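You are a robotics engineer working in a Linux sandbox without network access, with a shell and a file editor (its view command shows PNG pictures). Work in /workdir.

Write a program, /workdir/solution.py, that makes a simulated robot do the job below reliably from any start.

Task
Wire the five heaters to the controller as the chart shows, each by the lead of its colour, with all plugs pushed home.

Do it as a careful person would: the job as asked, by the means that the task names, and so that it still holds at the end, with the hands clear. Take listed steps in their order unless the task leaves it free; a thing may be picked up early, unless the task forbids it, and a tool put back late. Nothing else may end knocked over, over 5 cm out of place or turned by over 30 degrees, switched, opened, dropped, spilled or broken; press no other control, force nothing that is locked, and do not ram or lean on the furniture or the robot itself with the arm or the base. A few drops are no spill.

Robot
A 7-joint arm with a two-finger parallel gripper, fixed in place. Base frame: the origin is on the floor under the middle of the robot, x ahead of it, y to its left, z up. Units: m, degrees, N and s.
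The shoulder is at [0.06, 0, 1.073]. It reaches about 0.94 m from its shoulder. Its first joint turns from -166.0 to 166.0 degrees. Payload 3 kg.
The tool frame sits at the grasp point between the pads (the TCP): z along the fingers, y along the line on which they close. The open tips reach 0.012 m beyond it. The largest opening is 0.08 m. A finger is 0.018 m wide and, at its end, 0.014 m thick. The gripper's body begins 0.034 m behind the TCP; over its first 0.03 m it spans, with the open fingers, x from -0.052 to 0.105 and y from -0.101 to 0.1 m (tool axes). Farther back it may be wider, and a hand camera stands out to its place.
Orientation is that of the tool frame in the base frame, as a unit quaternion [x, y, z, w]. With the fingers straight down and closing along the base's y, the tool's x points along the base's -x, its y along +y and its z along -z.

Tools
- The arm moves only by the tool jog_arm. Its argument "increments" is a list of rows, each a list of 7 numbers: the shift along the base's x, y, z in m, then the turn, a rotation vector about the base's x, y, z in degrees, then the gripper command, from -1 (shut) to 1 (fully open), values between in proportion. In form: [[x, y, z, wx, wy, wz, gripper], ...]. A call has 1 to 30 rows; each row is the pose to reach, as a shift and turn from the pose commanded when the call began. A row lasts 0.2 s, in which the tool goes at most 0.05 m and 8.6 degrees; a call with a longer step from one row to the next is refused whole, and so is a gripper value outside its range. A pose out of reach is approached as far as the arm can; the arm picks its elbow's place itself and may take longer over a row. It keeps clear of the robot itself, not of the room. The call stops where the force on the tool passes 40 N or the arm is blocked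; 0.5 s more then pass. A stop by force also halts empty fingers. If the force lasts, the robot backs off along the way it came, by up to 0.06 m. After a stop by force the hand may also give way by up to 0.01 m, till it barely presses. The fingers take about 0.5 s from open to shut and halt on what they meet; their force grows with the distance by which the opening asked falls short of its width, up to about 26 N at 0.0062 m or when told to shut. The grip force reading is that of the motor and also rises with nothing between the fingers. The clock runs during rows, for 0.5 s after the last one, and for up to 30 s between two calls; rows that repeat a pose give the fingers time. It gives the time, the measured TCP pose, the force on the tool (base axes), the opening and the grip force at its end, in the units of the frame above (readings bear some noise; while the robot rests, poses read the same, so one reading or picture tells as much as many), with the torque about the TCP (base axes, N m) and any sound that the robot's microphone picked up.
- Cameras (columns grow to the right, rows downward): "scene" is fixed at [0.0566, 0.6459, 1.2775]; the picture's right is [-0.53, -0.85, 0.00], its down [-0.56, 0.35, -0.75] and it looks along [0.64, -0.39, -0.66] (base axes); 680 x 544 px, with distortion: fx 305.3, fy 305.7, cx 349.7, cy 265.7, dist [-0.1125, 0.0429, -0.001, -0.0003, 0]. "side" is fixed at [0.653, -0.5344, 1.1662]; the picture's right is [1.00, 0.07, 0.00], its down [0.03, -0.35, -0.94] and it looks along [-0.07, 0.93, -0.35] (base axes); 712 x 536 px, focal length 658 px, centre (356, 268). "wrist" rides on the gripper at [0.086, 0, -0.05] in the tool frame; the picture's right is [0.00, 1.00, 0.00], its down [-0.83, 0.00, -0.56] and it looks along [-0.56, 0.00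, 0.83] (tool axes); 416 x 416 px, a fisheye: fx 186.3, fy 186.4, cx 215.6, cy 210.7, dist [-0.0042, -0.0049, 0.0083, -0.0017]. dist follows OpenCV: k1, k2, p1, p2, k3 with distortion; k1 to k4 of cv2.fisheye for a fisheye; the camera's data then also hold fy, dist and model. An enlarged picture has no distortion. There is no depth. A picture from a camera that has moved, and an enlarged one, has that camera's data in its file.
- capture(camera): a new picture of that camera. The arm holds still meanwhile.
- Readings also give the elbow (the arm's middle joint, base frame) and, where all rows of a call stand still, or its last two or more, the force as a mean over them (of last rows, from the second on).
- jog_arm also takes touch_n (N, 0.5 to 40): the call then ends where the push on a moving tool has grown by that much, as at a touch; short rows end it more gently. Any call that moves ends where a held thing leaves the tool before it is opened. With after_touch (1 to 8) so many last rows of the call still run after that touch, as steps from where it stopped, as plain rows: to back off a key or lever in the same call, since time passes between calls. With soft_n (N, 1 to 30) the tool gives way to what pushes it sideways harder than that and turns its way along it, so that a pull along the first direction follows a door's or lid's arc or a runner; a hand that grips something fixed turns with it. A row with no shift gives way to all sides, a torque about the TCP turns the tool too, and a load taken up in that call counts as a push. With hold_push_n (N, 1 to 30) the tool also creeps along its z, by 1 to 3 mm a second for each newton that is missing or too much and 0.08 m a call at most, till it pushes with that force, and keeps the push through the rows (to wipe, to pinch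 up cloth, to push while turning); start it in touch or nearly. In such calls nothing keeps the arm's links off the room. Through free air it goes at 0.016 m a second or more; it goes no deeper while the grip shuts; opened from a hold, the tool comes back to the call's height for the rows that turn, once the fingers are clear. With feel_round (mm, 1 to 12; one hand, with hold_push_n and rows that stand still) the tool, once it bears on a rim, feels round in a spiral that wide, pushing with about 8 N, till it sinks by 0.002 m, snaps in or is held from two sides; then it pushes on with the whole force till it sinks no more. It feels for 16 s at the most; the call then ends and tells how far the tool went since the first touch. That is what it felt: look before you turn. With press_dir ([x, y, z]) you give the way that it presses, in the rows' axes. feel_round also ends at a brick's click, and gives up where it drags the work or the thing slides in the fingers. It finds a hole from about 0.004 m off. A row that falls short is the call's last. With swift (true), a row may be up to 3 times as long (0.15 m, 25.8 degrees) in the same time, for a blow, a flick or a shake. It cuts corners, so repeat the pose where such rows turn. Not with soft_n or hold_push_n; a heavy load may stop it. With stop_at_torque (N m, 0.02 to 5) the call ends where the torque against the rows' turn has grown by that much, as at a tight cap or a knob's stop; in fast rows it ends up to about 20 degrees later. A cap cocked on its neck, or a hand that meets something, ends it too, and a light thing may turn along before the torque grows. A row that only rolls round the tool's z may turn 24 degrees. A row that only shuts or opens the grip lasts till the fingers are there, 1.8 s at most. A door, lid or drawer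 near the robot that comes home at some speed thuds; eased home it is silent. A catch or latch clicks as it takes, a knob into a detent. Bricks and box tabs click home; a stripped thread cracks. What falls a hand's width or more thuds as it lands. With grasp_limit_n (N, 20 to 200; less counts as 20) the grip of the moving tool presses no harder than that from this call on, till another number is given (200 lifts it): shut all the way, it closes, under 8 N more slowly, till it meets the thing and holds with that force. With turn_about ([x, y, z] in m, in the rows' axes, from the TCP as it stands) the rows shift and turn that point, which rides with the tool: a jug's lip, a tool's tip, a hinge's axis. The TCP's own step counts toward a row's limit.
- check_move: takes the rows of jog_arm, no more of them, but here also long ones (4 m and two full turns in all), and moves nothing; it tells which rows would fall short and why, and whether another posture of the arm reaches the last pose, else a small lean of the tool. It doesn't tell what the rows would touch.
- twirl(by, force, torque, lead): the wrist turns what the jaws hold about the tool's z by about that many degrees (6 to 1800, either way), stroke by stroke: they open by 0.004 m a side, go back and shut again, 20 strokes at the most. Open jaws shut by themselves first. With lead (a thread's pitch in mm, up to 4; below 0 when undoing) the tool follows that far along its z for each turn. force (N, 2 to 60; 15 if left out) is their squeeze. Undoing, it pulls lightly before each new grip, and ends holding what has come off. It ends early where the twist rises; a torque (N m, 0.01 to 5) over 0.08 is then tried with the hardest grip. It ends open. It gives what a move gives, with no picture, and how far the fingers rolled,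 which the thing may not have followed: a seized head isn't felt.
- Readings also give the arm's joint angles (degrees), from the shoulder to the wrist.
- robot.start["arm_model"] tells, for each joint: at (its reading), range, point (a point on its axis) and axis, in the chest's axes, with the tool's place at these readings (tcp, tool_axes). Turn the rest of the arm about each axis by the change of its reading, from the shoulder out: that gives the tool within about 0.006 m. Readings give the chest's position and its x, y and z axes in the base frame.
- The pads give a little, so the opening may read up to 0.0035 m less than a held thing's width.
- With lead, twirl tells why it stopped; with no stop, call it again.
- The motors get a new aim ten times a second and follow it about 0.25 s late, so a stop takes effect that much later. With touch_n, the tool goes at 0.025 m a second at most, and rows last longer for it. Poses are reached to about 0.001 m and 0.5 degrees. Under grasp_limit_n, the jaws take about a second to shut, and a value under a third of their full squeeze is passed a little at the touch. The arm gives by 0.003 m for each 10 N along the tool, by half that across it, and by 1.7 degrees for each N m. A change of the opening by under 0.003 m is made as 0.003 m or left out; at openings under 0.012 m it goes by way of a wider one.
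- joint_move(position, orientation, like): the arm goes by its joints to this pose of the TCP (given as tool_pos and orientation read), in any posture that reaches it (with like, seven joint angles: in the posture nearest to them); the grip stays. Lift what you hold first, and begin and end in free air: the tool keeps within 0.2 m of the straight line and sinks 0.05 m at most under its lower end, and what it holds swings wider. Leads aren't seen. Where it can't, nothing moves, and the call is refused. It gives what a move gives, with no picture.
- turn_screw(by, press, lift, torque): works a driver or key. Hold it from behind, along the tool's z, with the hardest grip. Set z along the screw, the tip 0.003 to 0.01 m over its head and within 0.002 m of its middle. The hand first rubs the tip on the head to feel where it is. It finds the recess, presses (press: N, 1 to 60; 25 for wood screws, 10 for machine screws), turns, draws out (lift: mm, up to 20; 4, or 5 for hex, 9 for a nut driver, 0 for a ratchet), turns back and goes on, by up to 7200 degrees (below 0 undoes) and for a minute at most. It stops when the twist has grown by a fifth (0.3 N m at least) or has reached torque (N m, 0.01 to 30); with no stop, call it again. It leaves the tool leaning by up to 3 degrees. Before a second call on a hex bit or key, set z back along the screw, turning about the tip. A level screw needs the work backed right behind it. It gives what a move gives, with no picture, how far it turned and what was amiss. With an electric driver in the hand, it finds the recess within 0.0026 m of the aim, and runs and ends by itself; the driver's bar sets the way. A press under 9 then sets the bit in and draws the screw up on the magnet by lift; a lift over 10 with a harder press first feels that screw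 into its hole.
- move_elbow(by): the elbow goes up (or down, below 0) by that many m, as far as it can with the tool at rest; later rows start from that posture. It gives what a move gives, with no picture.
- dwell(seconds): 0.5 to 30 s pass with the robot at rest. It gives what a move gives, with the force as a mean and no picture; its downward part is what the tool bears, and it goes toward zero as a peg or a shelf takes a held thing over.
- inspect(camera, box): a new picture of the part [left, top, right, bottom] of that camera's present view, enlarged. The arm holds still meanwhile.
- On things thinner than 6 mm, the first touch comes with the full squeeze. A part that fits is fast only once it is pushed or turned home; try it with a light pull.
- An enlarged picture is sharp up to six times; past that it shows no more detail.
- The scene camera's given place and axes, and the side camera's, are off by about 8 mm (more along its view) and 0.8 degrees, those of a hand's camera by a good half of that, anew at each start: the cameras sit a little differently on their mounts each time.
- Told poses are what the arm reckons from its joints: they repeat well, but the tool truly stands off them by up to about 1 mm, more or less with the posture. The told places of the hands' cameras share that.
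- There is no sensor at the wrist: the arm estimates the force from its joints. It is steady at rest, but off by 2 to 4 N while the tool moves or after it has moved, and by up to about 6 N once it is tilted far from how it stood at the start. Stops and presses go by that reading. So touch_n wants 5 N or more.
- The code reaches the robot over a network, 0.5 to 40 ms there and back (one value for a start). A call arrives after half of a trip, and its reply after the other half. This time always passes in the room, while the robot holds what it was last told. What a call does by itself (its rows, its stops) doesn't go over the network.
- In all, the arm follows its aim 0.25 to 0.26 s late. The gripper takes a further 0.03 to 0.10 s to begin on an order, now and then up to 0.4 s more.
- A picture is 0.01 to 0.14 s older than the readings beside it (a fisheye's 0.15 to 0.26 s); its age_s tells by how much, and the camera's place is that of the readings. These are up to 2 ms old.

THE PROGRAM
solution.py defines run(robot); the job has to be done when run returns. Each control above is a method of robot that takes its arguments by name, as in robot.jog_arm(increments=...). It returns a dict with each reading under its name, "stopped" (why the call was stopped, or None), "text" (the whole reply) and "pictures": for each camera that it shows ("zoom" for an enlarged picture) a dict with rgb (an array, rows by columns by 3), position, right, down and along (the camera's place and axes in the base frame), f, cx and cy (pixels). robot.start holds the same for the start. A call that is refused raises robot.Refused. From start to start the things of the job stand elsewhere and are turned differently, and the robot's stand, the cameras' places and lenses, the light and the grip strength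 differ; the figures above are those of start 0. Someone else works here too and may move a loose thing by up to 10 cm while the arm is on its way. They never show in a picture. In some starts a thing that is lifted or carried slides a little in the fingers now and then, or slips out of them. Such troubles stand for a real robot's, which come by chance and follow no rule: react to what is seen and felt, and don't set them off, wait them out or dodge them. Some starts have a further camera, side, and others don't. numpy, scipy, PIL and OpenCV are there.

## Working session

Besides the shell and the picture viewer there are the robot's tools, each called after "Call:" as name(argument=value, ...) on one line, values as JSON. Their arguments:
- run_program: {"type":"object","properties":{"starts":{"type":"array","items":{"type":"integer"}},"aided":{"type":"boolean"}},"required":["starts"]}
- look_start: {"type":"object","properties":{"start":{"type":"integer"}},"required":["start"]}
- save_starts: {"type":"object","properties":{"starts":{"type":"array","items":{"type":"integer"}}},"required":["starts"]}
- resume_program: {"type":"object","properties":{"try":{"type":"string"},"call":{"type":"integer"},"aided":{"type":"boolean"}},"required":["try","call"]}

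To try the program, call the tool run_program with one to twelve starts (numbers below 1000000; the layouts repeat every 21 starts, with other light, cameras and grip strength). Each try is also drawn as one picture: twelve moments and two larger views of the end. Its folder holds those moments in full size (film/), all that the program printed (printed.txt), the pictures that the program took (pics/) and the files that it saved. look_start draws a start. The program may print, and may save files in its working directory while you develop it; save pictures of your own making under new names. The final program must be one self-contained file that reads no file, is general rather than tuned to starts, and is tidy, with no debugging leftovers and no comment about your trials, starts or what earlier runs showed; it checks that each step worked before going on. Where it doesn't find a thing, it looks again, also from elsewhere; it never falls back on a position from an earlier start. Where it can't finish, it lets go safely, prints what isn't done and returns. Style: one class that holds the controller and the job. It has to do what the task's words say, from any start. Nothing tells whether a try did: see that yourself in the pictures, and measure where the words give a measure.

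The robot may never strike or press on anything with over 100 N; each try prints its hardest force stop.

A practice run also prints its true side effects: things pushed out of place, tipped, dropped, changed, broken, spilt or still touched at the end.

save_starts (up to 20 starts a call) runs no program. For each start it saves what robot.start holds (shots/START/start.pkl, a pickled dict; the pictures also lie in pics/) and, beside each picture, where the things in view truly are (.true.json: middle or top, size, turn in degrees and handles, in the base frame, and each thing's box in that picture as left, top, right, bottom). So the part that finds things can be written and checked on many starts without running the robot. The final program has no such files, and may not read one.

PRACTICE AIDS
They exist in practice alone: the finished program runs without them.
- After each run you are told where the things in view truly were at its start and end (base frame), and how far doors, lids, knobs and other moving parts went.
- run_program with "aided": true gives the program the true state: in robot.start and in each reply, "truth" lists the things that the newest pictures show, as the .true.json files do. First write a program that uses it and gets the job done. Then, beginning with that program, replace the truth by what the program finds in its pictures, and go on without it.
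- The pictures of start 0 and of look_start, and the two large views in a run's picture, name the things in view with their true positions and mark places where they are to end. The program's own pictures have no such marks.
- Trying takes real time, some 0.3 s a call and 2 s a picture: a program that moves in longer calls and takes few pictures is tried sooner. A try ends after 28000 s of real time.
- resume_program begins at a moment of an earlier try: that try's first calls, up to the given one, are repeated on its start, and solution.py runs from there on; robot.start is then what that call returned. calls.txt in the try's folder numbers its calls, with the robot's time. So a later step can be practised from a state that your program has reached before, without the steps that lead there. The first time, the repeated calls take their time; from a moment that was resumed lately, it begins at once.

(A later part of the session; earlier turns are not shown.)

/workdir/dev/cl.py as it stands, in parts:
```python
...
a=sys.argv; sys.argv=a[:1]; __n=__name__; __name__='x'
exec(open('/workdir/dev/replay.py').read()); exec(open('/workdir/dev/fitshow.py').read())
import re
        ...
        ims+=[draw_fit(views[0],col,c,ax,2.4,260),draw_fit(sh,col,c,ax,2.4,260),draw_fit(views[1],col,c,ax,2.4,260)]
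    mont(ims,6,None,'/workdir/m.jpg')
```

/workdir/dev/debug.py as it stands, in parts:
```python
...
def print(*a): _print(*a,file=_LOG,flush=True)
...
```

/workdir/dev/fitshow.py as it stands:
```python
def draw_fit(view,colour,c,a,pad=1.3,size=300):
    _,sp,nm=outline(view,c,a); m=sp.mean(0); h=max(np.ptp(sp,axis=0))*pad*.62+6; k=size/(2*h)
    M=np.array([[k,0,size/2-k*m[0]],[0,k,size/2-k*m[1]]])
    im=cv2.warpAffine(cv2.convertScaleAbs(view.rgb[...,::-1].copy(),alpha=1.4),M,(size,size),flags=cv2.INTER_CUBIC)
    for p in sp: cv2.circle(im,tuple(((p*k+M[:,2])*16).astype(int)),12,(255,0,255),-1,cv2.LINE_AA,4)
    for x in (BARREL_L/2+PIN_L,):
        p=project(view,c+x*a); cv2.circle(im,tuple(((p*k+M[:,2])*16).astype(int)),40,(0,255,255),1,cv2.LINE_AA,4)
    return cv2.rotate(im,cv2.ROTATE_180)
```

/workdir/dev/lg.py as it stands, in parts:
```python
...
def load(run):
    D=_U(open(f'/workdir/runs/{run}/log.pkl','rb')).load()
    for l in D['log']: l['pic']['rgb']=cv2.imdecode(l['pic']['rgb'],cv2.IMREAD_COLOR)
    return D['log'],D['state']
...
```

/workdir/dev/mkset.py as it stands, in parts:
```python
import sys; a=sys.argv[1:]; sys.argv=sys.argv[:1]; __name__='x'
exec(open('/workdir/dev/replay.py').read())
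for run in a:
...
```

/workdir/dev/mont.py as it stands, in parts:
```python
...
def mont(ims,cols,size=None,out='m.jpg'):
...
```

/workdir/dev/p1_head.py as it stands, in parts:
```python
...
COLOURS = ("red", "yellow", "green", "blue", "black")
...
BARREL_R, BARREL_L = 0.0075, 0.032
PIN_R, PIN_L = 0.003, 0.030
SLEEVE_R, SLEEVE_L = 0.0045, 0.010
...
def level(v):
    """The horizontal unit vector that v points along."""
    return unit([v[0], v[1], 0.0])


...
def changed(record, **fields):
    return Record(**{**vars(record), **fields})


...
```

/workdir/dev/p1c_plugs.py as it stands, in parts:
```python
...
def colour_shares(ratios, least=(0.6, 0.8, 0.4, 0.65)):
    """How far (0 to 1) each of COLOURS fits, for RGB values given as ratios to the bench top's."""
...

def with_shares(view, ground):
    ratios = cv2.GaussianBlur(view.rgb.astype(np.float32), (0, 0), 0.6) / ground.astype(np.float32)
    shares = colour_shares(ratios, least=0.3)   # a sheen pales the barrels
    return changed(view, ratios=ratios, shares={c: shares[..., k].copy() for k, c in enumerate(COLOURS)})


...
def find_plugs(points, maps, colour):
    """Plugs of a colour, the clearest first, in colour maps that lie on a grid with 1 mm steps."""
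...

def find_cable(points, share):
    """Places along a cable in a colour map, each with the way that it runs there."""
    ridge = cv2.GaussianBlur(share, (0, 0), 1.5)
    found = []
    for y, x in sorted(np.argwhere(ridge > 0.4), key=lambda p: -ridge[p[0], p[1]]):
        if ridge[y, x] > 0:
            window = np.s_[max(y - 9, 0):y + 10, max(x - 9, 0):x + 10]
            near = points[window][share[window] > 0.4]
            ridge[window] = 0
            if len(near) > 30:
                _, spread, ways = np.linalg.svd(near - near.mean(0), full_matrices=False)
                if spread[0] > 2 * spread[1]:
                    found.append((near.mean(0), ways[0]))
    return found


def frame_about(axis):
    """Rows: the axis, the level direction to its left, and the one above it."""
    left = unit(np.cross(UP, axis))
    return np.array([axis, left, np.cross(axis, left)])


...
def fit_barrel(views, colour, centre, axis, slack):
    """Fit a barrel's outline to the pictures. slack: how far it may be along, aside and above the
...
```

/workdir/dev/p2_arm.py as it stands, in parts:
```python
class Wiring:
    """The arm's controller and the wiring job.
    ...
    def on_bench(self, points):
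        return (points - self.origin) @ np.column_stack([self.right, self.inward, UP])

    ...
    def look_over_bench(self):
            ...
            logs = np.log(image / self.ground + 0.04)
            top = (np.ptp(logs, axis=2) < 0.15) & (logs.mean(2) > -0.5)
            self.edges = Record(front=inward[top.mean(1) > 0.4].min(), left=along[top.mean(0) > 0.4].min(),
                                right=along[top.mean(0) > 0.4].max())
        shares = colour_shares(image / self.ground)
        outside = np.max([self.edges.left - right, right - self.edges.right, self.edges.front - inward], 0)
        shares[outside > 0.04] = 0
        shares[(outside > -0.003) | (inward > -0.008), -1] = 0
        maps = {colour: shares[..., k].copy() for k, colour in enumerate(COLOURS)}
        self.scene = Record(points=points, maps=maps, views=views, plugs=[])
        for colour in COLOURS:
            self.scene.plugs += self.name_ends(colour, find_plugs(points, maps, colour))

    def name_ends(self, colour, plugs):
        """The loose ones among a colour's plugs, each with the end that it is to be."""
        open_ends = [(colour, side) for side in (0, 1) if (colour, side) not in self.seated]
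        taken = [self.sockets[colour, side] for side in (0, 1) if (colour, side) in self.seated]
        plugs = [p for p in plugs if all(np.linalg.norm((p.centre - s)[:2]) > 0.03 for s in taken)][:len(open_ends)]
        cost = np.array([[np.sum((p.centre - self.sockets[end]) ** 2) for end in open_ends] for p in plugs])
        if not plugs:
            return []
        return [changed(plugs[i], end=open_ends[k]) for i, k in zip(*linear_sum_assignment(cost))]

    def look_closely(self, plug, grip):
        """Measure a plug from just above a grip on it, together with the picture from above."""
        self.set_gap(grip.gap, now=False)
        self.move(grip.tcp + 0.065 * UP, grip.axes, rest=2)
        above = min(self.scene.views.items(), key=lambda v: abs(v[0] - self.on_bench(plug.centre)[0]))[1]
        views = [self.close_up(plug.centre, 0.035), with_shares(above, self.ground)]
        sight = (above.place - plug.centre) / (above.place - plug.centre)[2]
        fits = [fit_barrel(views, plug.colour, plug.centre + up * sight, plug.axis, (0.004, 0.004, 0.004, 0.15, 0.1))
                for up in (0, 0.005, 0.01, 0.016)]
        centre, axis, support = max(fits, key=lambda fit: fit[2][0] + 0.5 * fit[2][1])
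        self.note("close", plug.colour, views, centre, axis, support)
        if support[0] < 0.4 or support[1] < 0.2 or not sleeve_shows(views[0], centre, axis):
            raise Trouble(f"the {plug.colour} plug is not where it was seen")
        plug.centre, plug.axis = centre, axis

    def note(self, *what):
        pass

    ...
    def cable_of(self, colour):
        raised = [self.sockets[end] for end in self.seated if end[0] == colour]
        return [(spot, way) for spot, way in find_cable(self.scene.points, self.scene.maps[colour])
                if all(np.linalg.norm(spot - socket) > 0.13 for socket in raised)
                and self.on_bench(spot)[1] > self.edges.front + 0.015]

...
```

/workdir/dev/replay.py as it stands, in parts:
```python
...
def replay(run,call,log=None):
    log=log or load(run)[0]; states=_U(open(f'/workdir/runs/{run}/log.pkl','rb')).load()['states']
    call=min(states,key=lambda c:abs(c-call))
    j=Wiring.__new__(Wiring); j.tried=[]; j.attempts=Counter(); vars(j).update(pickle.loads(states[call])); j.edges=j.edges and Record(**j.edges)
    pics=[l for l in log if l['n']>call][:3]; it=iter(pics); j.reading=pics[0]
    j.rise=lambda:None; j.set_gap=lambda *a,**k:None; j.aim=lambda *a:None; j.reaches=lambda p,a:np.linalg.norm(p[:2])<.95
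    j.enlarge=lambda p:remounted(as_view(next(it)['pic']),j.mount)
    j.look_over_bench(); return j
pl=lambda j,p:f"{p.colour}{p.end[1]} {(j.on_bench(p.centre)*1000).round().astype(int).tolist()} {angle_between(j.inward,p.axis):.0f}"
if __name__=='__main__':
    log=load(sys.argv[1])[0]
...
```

```bash
cd /workdir; cat > dev/ev.py <<'E'
import sys,glob,time; a=sys.argv[1:]; sys.argv=sys.argv[:1]; __name__='x'
exec(open('/workdir/dev/replay.py').read()); exec(open('/workdir/dev/fitshow.py').read())
from multiprocessing import Pool
S=[s for f in sorted(glob.glob('/tmp/set_*.pkl')) for s in _U(open(f,'rb')).load()]
def one(k):
    s=S[k]; j=Wiring.__new__(Wiring); vars(j).update(s['st']); plug=Record(**s['plug'])
    j.scene=Record(views={0:Record(**s['above'])}); j.enlarge=lambda p:Record(**s['near']); j.move=j.set_gap=lambda *a,**k:None
    out={}; j.note=lambda k,*a:out.update(r=a)
    try: j.look_closely(plug,Record(gap=0,tcp=np.zeros(3),axes=None)); ok=True
    except Trouble: ok=False
    col,views,c,ax,sup=out['r']; sh=changed(views[0],rgb=np.repeat(views[0].shares[col][...,None]*180,3,2).astype(np.uint8))
    return col,j.on_bench(c)*1000,np.degrees(ax[2]),sup,ok,j.on_bench(s['old'][3])*1000,s['old'][5],[draw_fit(v,col,c,ax,1.8,170) for v in (views[0],sh,views[1])]
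import multiprocessing, types
sys.modules['x']=sys.modules['__main__']
with Pool(2) as p: R=p.map(one,range(len(S)))
ims=[]
for col in COLOURS:
    r=[x for x in R if x[0]==col]; print(col,len(r),'sup',np.percentile([x[3][0] for x in r],[0,10,50]).round(2),'old',np.percentile([x[6][0] for x in r],[0,10,50]).round(2),'h',np.percentile([x[1][2] for x in r],[0,10,50,90,100]).round(1))
for s,(col,c,pitch,sup,ok,oc,osup,im) in zip(S,R):
    if not ok or c[2]>11 or c[2]<5.5 or abs(pitch)>8 or np.linalg.norm(c-oc)>2.5 or sup[0]<.45:
        print(s['run'],s['n'],col,c.round(1),round(pitch),np.round(sup,2),ok,'old',oc.round(1),np.round(osup,2)); cv2.putText(im[0],f"{s['run'][2:]} {s['n']}",(2,12),0,.45,(255,255,0)); ims+=im
mont(ims[:54],9,None,'/workdir/m.jpg')
E
python - <<'E'
import re
p='/workdir/dev/p1c_plugs.py'; s=open(p).read()
s=s.replace('''    ratios = cv2.GaussianBlur(view.rgb.astype(np.float32), (0, 0), 0.6) / ground.astype(np.float32)
    shares''','''    """The view with its colour maps, allowing for the hand's shade on the bench."""
    ratios = cv2.GaussianBlur(view.rgb.astype(np.float32), (0, 0), 0.6) / ground.astype(np.float32)
    ratios /= np.clip(np.percentile(ratios.min(2), 70), 0.5, 1)
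    shares''')
open(p,'w').write(s)
E
time python dev/ev.py
```

```text
red 18 sup [0.81 0.84 0.87] old [0.78 0.81 0.86] h [6.  6.5 7.3 7.8 8.4]
yellow 34 sup [0.65 0.69 0.79] old [0.44 0.57 0.72] h [ 7.2  7.3  7.7  9.  12.4]
green 41 sup [0.52 0.66 0.82] old [0.51 0.54 0.79] h [ 1.8  5.8  7.5  9.1 12.1]
blue 17 sup [0.83 0.86 0.87] old [0.82 0.82 0.86] h [ 7.   7.1  7.6  8.8 10. ]
black 45 sup [0.26 0.43 0.75] old [0.21 0.38 0.64] h [ 6.   6.8  7.7 21.  30. ]
014_start15 61 black [-36.2 -55.5  16.2] -5 [0.47 0.72] True old [-36.7 -54.2  15.5] [0.41 0.6 ]
014_start15 237 black [-22.4 -69.9  17.4] -32 [0.26 0.52] False old [-15.4 -70.2  12.6] [0.22 0.48]
014_start15 421 black [-35.8 -81.6  28. ] -10 [0.31 0.7 ] False old [-36.  -82.7  28.7] [0.21 0.7 ]
014_start15 465 black [ -15.8 -138.7   11.3] 9 [0.75 0.67] True old [ -15.6 -139.5   11.3] [0.66 0.64]
014_start5 512 green [ -40.5 -128.3    1.8] 6 [0.57 0.3 ] False old [ -40.6 -128.2    1.6] [0.54 0.32]
015_start13 149 black [ 14.6 -27.7   6.9] 0 [0.75 0.89] True old [ 14.8 -29.8   8.4] [0.4  0.88]
015_start14 123 green [-40.7 -47.6  12.1] 5 [0.94 0.86] True old [-40.7 -47.5  12. ] [0.9  0.86]
015_start14 278 black [ 527.3 -149.    11.7] 0 [0.78 0.92] True old [ 527.6 -148.    10.7] [0.49 0.88]
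015_start14 599 yellow [ 187.5 -135.8   12.4] 9 [0.83 0.99] True old [ 187.6 -135.7   12.7] [0.77 0.98]
015_start15 97 black [-37.3 -57.6  18.2] -1 [0.43 0.72] True old [-37.2 -57.3  18. ] [0.38 0.7 ]
015_start15 107 black [-37.4 -58.3  18.7] -2 [0.41 0.73] True old [-37.5 -58.6  19.1] [0.38 0.76]
015_start15 231 black [-36.4 -63.7  21.2] -21 [0.45 0.66] True old [-36.1 -65.4  22.3] [0.33 0.77]
015_start15 270 black [-35.9 -63.4  20.5] -20 [0.43 0.67] True old [-35.7 -65.4  21.9] [0.34 0.76]
015_start18 98 black [-150.4  -73.2   29.1] 9 [0.41 0.8 ] True old [-150.8  -73.8   29.8] [0.41 0.83]
015_start18 113 black [-150.   -73.8   30. ] 10 [0.43 0.76] True old [-149.1  -74.9   31.5] [0.42 0.78]
015_start18 164 black [-146.1  -68.4   23.4] 0 [0.44 0.84] True old [-146.2  -68.    23. ] [0.39 0.84]
015_start18 605 green [ 506.1 -134.5    5.3] 2 [0.74 0.94] True old [ 506.1 -134.5    5.2] [0.65 0.9 ]
015_start18 640 green [ 507.7 -132.1    5.3] 3 [0.73 0.84] True old [ 508.3 -131.7    4.6] [0.53 0.76]
015_start9 282 yellow [ 388.6 -135.5    7.2] 0 [0.65 0.82] True old [ 389.2 -136.8   13.7] [0.44 0.75]
real	0m23.805s
user	0m44.643s
sys	0m1.833s
```

View /workdir/m.jpg

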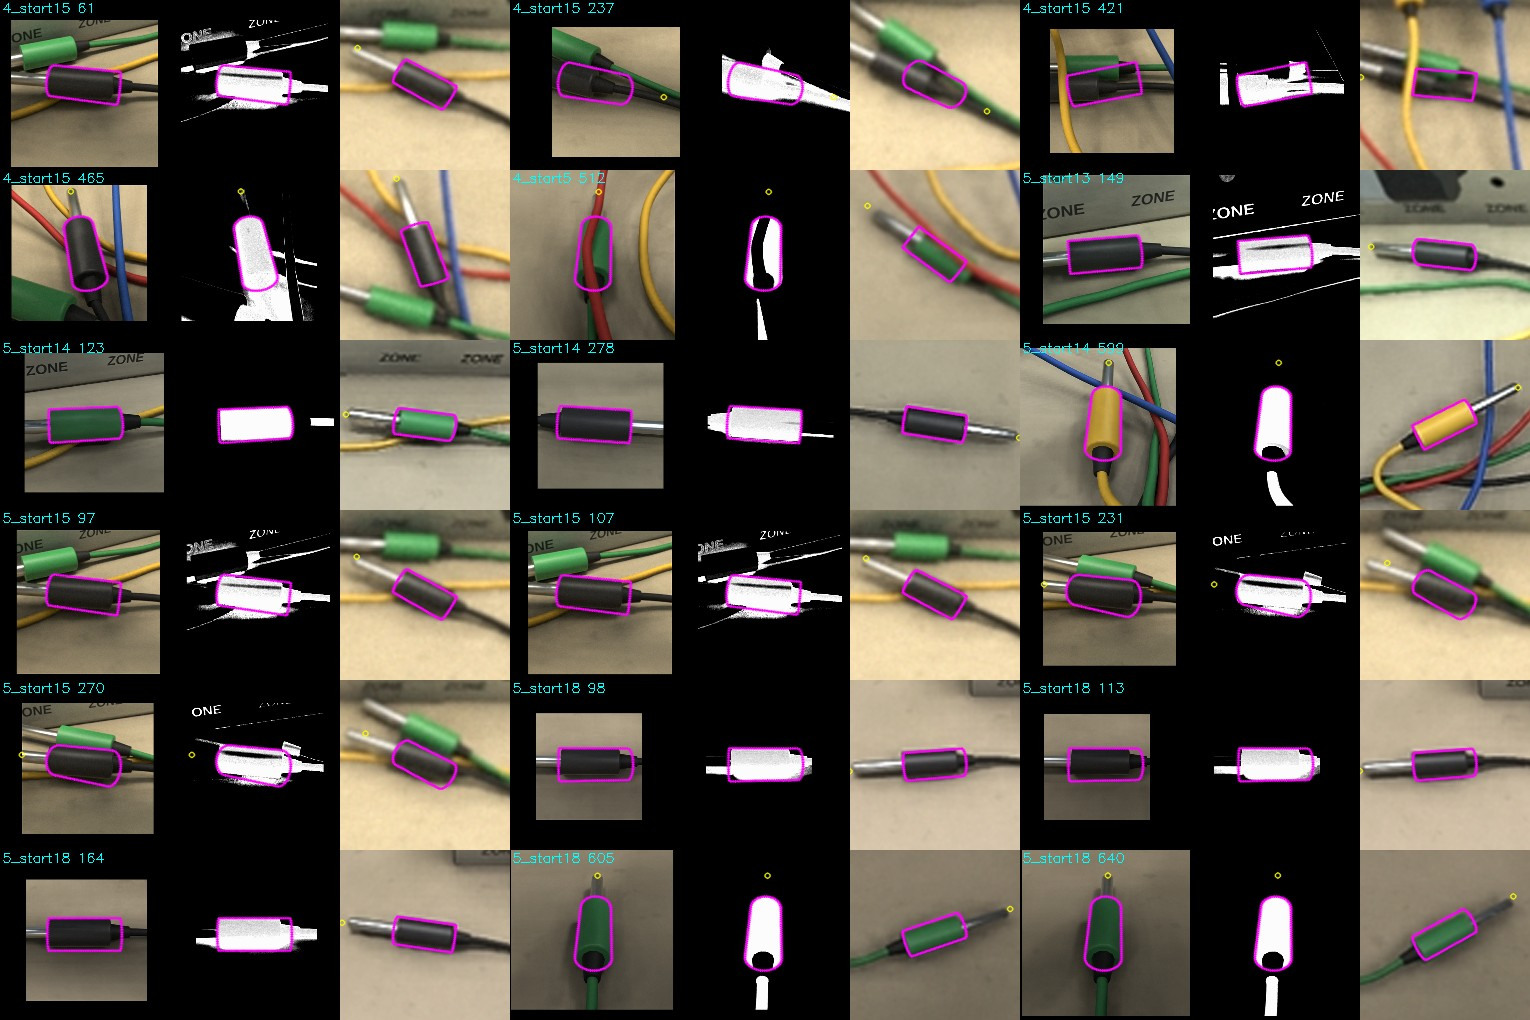

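```bash
cd /workdir; python - <<'E'
p='/workdir/dev/p2_arm.py'; s=open(p).read()
old=s[s.index("        fits = [fit_barrel(views, plug.colour, plug.centre + up * sight"):s.index("        self.note(\"close\"")]
new='''        start = plug.centre + (BARREL_R - self.on_bench(plug.centre)[2]) * sight
        fits = [fit_barrel(views, plug.colour, start + up * sight, level(plug.axis), (0.004, 0.004, 1e-6, 0.15, 1e-5 + 10 * up))
                for up in (0, 0.002, 0.004, 0.007, 0.012)]
        centre, axis, support = max(fits, key=lambda fit: fit[2][0] + 0.5 * fit[2][1] - 25 * fit[0][2])
'''
s=s.replace(old,new); open(p,'w').write(s)
E
time python dev/ev.py
```

```text
red 18 sup [0.77 0.81 0.87] old [0.78 0.81 0.86] h [7.5 7.5 7.5 7.5 7.5]
yellow 34 sup [0.65 0.69 0.76] old [0.44 0.57 0.72] h [ 7.5  7.5  7.5  7.5 11.5]
green 41 sup [0.48 0.64 0.8 ] old [0.51 0.54 0.79] h [ 7.5  7.5  7.5  7.5 11.5]
blue 17 sup [0.77 0.82 0.87] old [0.82 0.82 0.86] h [7.5 7.5 7.5 8.3 9.5]
black 45 sup [0.21 0.48 0.74] old [0.21 0.38 0.64] h [ 7.5  7.5  7.5  9.5 11.5]
014_start15 61 black [-34.3 -46.7   9.5] 4 [0.52 0.47] True old [-36.7 -54.2  15.5] [0.41 0.6 ]
014_start15 237 black [-13.6 -68.4   9.5] 0 [0.21 0.5 ] False old [-15.4 -70.2  12.6] [0.22 0.48]
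014_start15 280 black [ 518.3 -114.1    7.5] 0 [0.78 0.88] True old [ 520.6 -114.     5.8] [0.82 0.7 ]
014_start15 360 green [ 502.4 -190.9    7.5] 0 [0.72 0.81] True old [ 504.5 -191.3    5.9] [0.72 0.58]
014_start15 421 black [-34.8 -67.2   7.5] 0 [0.23 0.4 ] False old [-36.  -82.7  28.7] [0.21 0.7 ]
014_start15 465 black [ -15.8 -138.9   11.5] 8 [0.74 0.67] True old [ -15.6 -139.5   11.3] [0.66 0.64]
014_start5 403 green [ -53.2 -140.9    7.5] 0 [0.58 0.54] True old [ -55.5 -140.7    5.3] [0.54 0.51]
014_start5 512 green [ -35.1 -131.9    7.5] 0 [0.57 0.13] False old [ -40.6 -128.2    1.6] [0.54 0.32]
015_start14 123 green [-40.4 -47.   11.5] 3 [0.92 0.87] True old [-40.7 -47.5  12. ] [0.9  0.86]
015_start14 330 black [ 477.9 -147.2   11.5] 5 [0.78 0.9 ] True old [ 478.3 -144.1    7.9] [0.46 0.85]
015_start14 599 yellow [ 188.5 -135.2   11.5] 10 [0.74 0.93] True old [ 187.6 -135.7   12.7] [0.77 0.98]
015_start15 97 black [-34.7 -46.4   9.5] 3 [0.49 0.38] True old [-37.2 -57.3  18. ] [0.38 0.7 ]
015_start15 107 black [-34.5 -46.    9.5] 3 [0.48 0.41] True old [-37.5 -58.6  19.1] [0.38 0.76]
015_start15 117 yellow [371.6 -85.5   7.5] 0 [0.97 0.73] True old [371.1 -87.    9.7] [0.96 0.68]
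015_start15 231 black [-32.5 -45.6   7.5] 0 [0.52 0.24] True old [-36.1 -65.4  22.3] [0.33 0.77]
015_start15 270 black [-32.4 -46.4   7.5] 0 [0.57 0.23] True old [-35.7 -65.4  21.9] [0.34 0.76]
015_start18 98 black [-154.1  -55.3    7.5] 0 [0.48 0.59] True old [-150.8  -73.8   29.8] [0.41 0.83]
015_start18 113 black [-153.6  -55.2    7.5] 0 [0.48 0.57] True old [-149.1  -74.9   31.5] [0.42 0.78]
015_start18 164 black [-146.2  -54.7    7.5] 0 [0.47 0.59] True old [-146.2  -68.    23. ] [0.39 0.84]
015_start18 192 black [ 408.4 -188.4   11.5] 1 [0.74 0.84] True old [ 408.9 -186.2    8.9] [0.46 0.9 ]
015_start18 283 green [-55.7 -14.2   7.5] 0 [0.99 0.62] True old [-55.7 -16.3   9.1] [0.95 0.69]
015_start18 527 green [500.4 -88.8   7.5] 0 [0.97 0.8 ] True old [501.2 -90.6   9.1] [0.95 0.83]
015_start18 605 green [ 503.9 -135.4    7.5] 0 [0.72 0.89] True old [ 506.1 -134.5    5.2] [0.65 0.9 ]
015_start18 640 green [ 505.7 -133.4    7.5] 0 [0.72 0.7 ] True old [ 508.3 -131.7    4.6] [0.53 0.76]
015_start9 142 green [-45.6 -42.3   7.5] 0 [0.97 0.57] True old [-45.1 -44.3   9.3] [0.89 0.64]
015_start9 282 yellow [ 388.3 -135.3    7.5] 0 [0.65 0.81] True old [ 389.2 -136.8   13.7] [0.44 0.75]
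real	0m27.766s
user	0m52.285s
sys	0m1.528s
```

```bash
cd /workdir; cat > dev/bm.py <<'E'
import sys; a=sys.argv[1:]; sys.argv=sys.argv[:1]; __name__='x'
exec(open('/workdir/dev/replay.py').read())
ims=[];logs={}
for x in a:
    run,n=x.split(':'); logs.setdefault(run,load(run)[0]); j=replay(run,int(n),logs[run]); m=j.scene.maps
    paint=dict(red=(0,0,255),yellow=(0,220,220),green=(0,200,0),blue=(255,80,0),black=(255,255,255))
    im=np.clip(sum(m[c][...,None]*np.array(paint[c]) for c in COLOURS),0,255).astype(np.uint8)
    xy=lambda P:tuple(((j.on_bench(P)-j.on_bench(j.scene.points[0,0]))[:2]*1000).astype(int))
    for p in j.scene.plugs: cv2.line(im,xy(p.centre+.02*p.axis),xy(p.centre+.06*p.axis),(255,0,255),1)
    for sp,w in j.cable_of('black'): cv2.circle(im,xy(sp),2,(255,0,255),-1)
    im=im[::-1,40:-40].copy(); cv2.putText(im,x,(4,330),0,.7,(255,0,255),2); ims.append(cv2.resize(im,None,fx=.8,fy=.8,interpolation=cv2.INTER_AREA))
mont(ims,2,None,'/workdir/m.jpg')
E
python dev/bm.py 015_start15:232 015_start14:251 015_start14:385 015_start18:119 015_start18:396 015_start5:323 015_start9:255 015_start13:140
```

```text
(no output)
```

View /workdir/m.jpg

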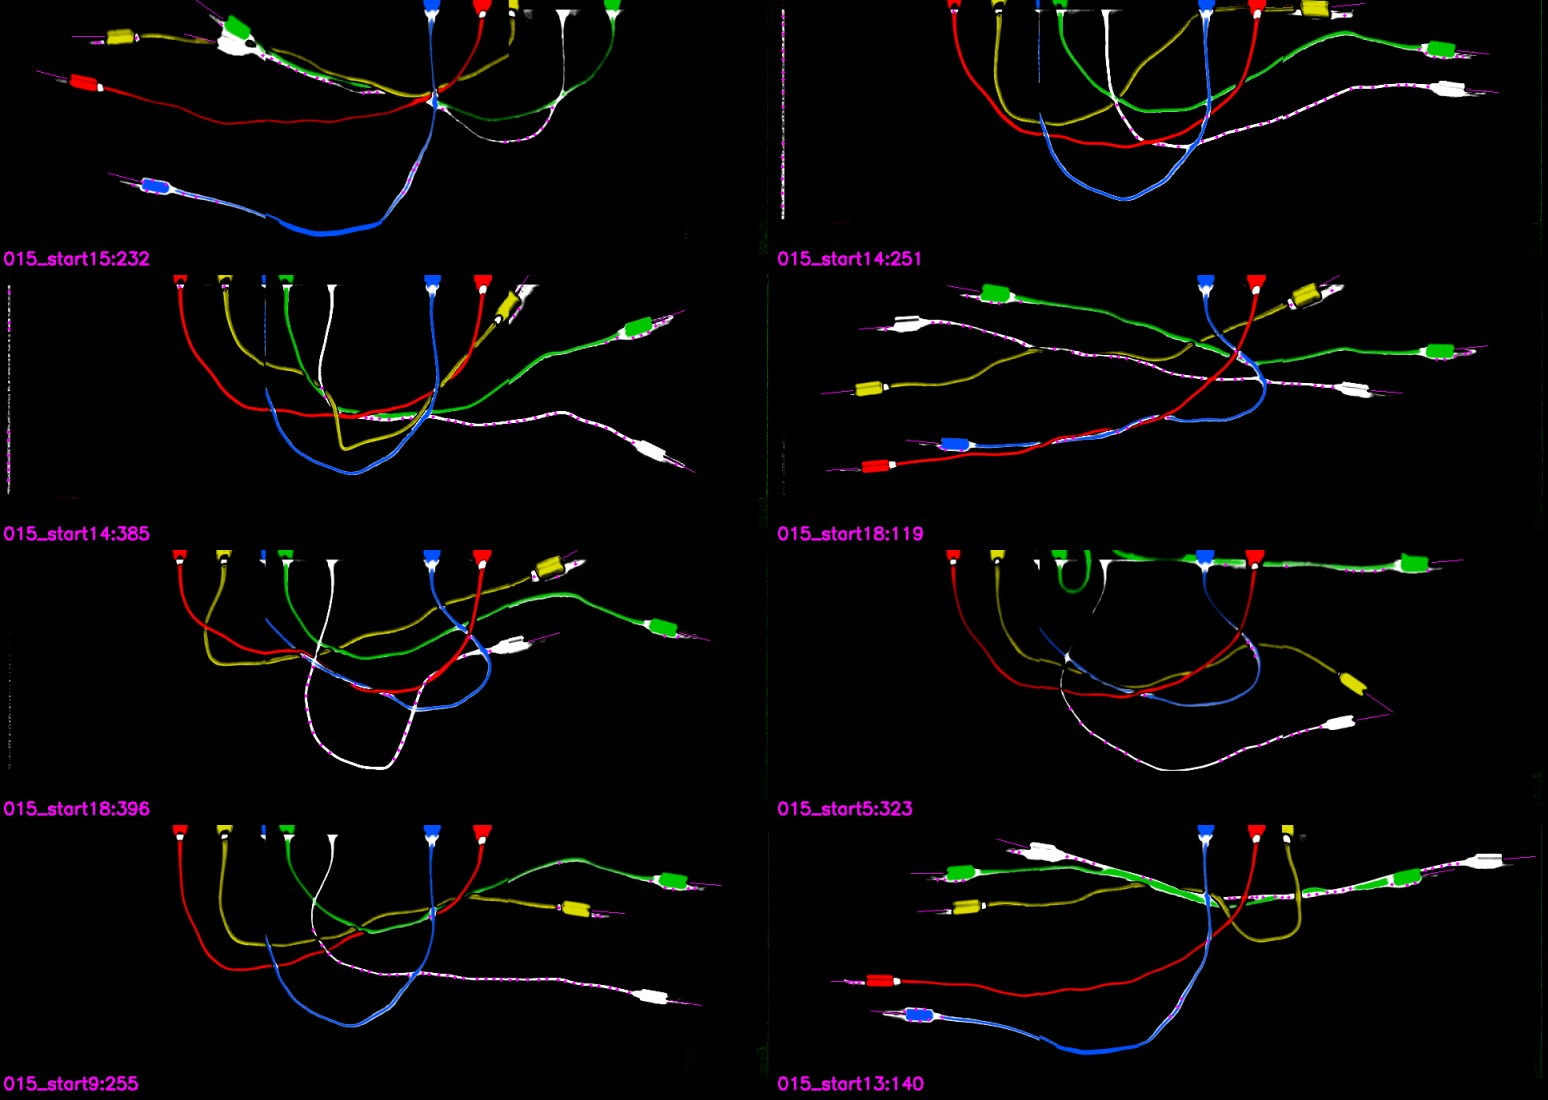

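```bash
cd /workdir; cp dev/p2_arm.py dev/p2_arm_v2.py; cp dev/p1c_plugs.py dev/p1c_v2.py; python - <<'E'
p='/workdir/dev/p1c_plugs.py'; s=open(p).read()
s=s.replace('''def find_cable(points, share):''','''def cable_maps(points, ratios, plugs):
    """Colour maps of the cables alone: without the plugs, and without shadows taken for black."""
    shares = colour_shares(ratios, least=(0.35, 0.5, 0.25, 0.4))
    shares[..., -1] *= cv2.dilate(shares[..., :-1].max(2), np.ones((7, 7), np.uint8)) < 0.4
    for plug in plugs:
        x, y, _ = ((points - plug.centre) @ frame_about(plug.axis).T).transpose(2, 0, 1)
        hidden = (np.abs(y) < BARREL_R + 0.004) & (x > -BARREL_L / 2 - SLEEVE_L - 0.004) & (x < BARREL_L / 2 + PIN_L + 0.004)
        shares[hidden, COLOURS.index(plug.colour)] = shares[hidden, -1] = 0
    return shares


def find_cable(points, share):''')
open(p,'w').write(s)
p='/workdir/dev/p2_arm.py'; s=open(p).read()
old=s[s.index("        maps = {colour: shares[..., k].copy()"):s.index("    def name_ends")]
new='''        maps = by_colour(shares)
        plugs = [plug for colour in COLOURS for plug in self.name_ends(colour, find_plugs(points, maps, colour))]
        cables = cable_maps(points, image / self.ground, plugs)
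        cables[(outside > -0.01) | (inward > -0.02)] = 0
        self.scene = Record(points=points, maps=maps, cables=by_colour(cables), views=views, plugs=plugs)

'''
s=s.replace(old,new)
s=s.replace("find_cable(self.scene.points, self.scene.maps[colour])","find_cable(self.scene.points, self.scene.cables[colour])")
s=s.replace('''                if all(np.linalg.norm(spot - socket) > 0.13 for socket in raised)
                and self.on_bench(spot)[1] > self.edges.front + 0.015]''','''                if all(np.linalg.norm(spot - socket) > 0.13 for socket in raised)]''')
open(p,'w').write(s)
p='/workdir/dev/p1c_plugs.py'; s=open(p).read()
s=s.replace('''def with_shares(view''','''def by_colour(shares):
    return {colour: shares[..., k].copy() for k, colour in enumerate(COLOURS)}


def with_shares(view''').replace("shares={c: shares[..., k].copy() for k, c in enumerate(COLOURS)})","shares=by_colour(shares))")
open(p,'w').write(s)
E
sed -i 's/m=j.scene.maps/m=j.scene.cables/' dev/bm.py; python dev/bm.py 015_start15:232 015_start14:251 015_start14:385 015_start18:119 015_start18:396 015_start5:323 015_start9:255 015_start13:140
```

```text
(no output)
```

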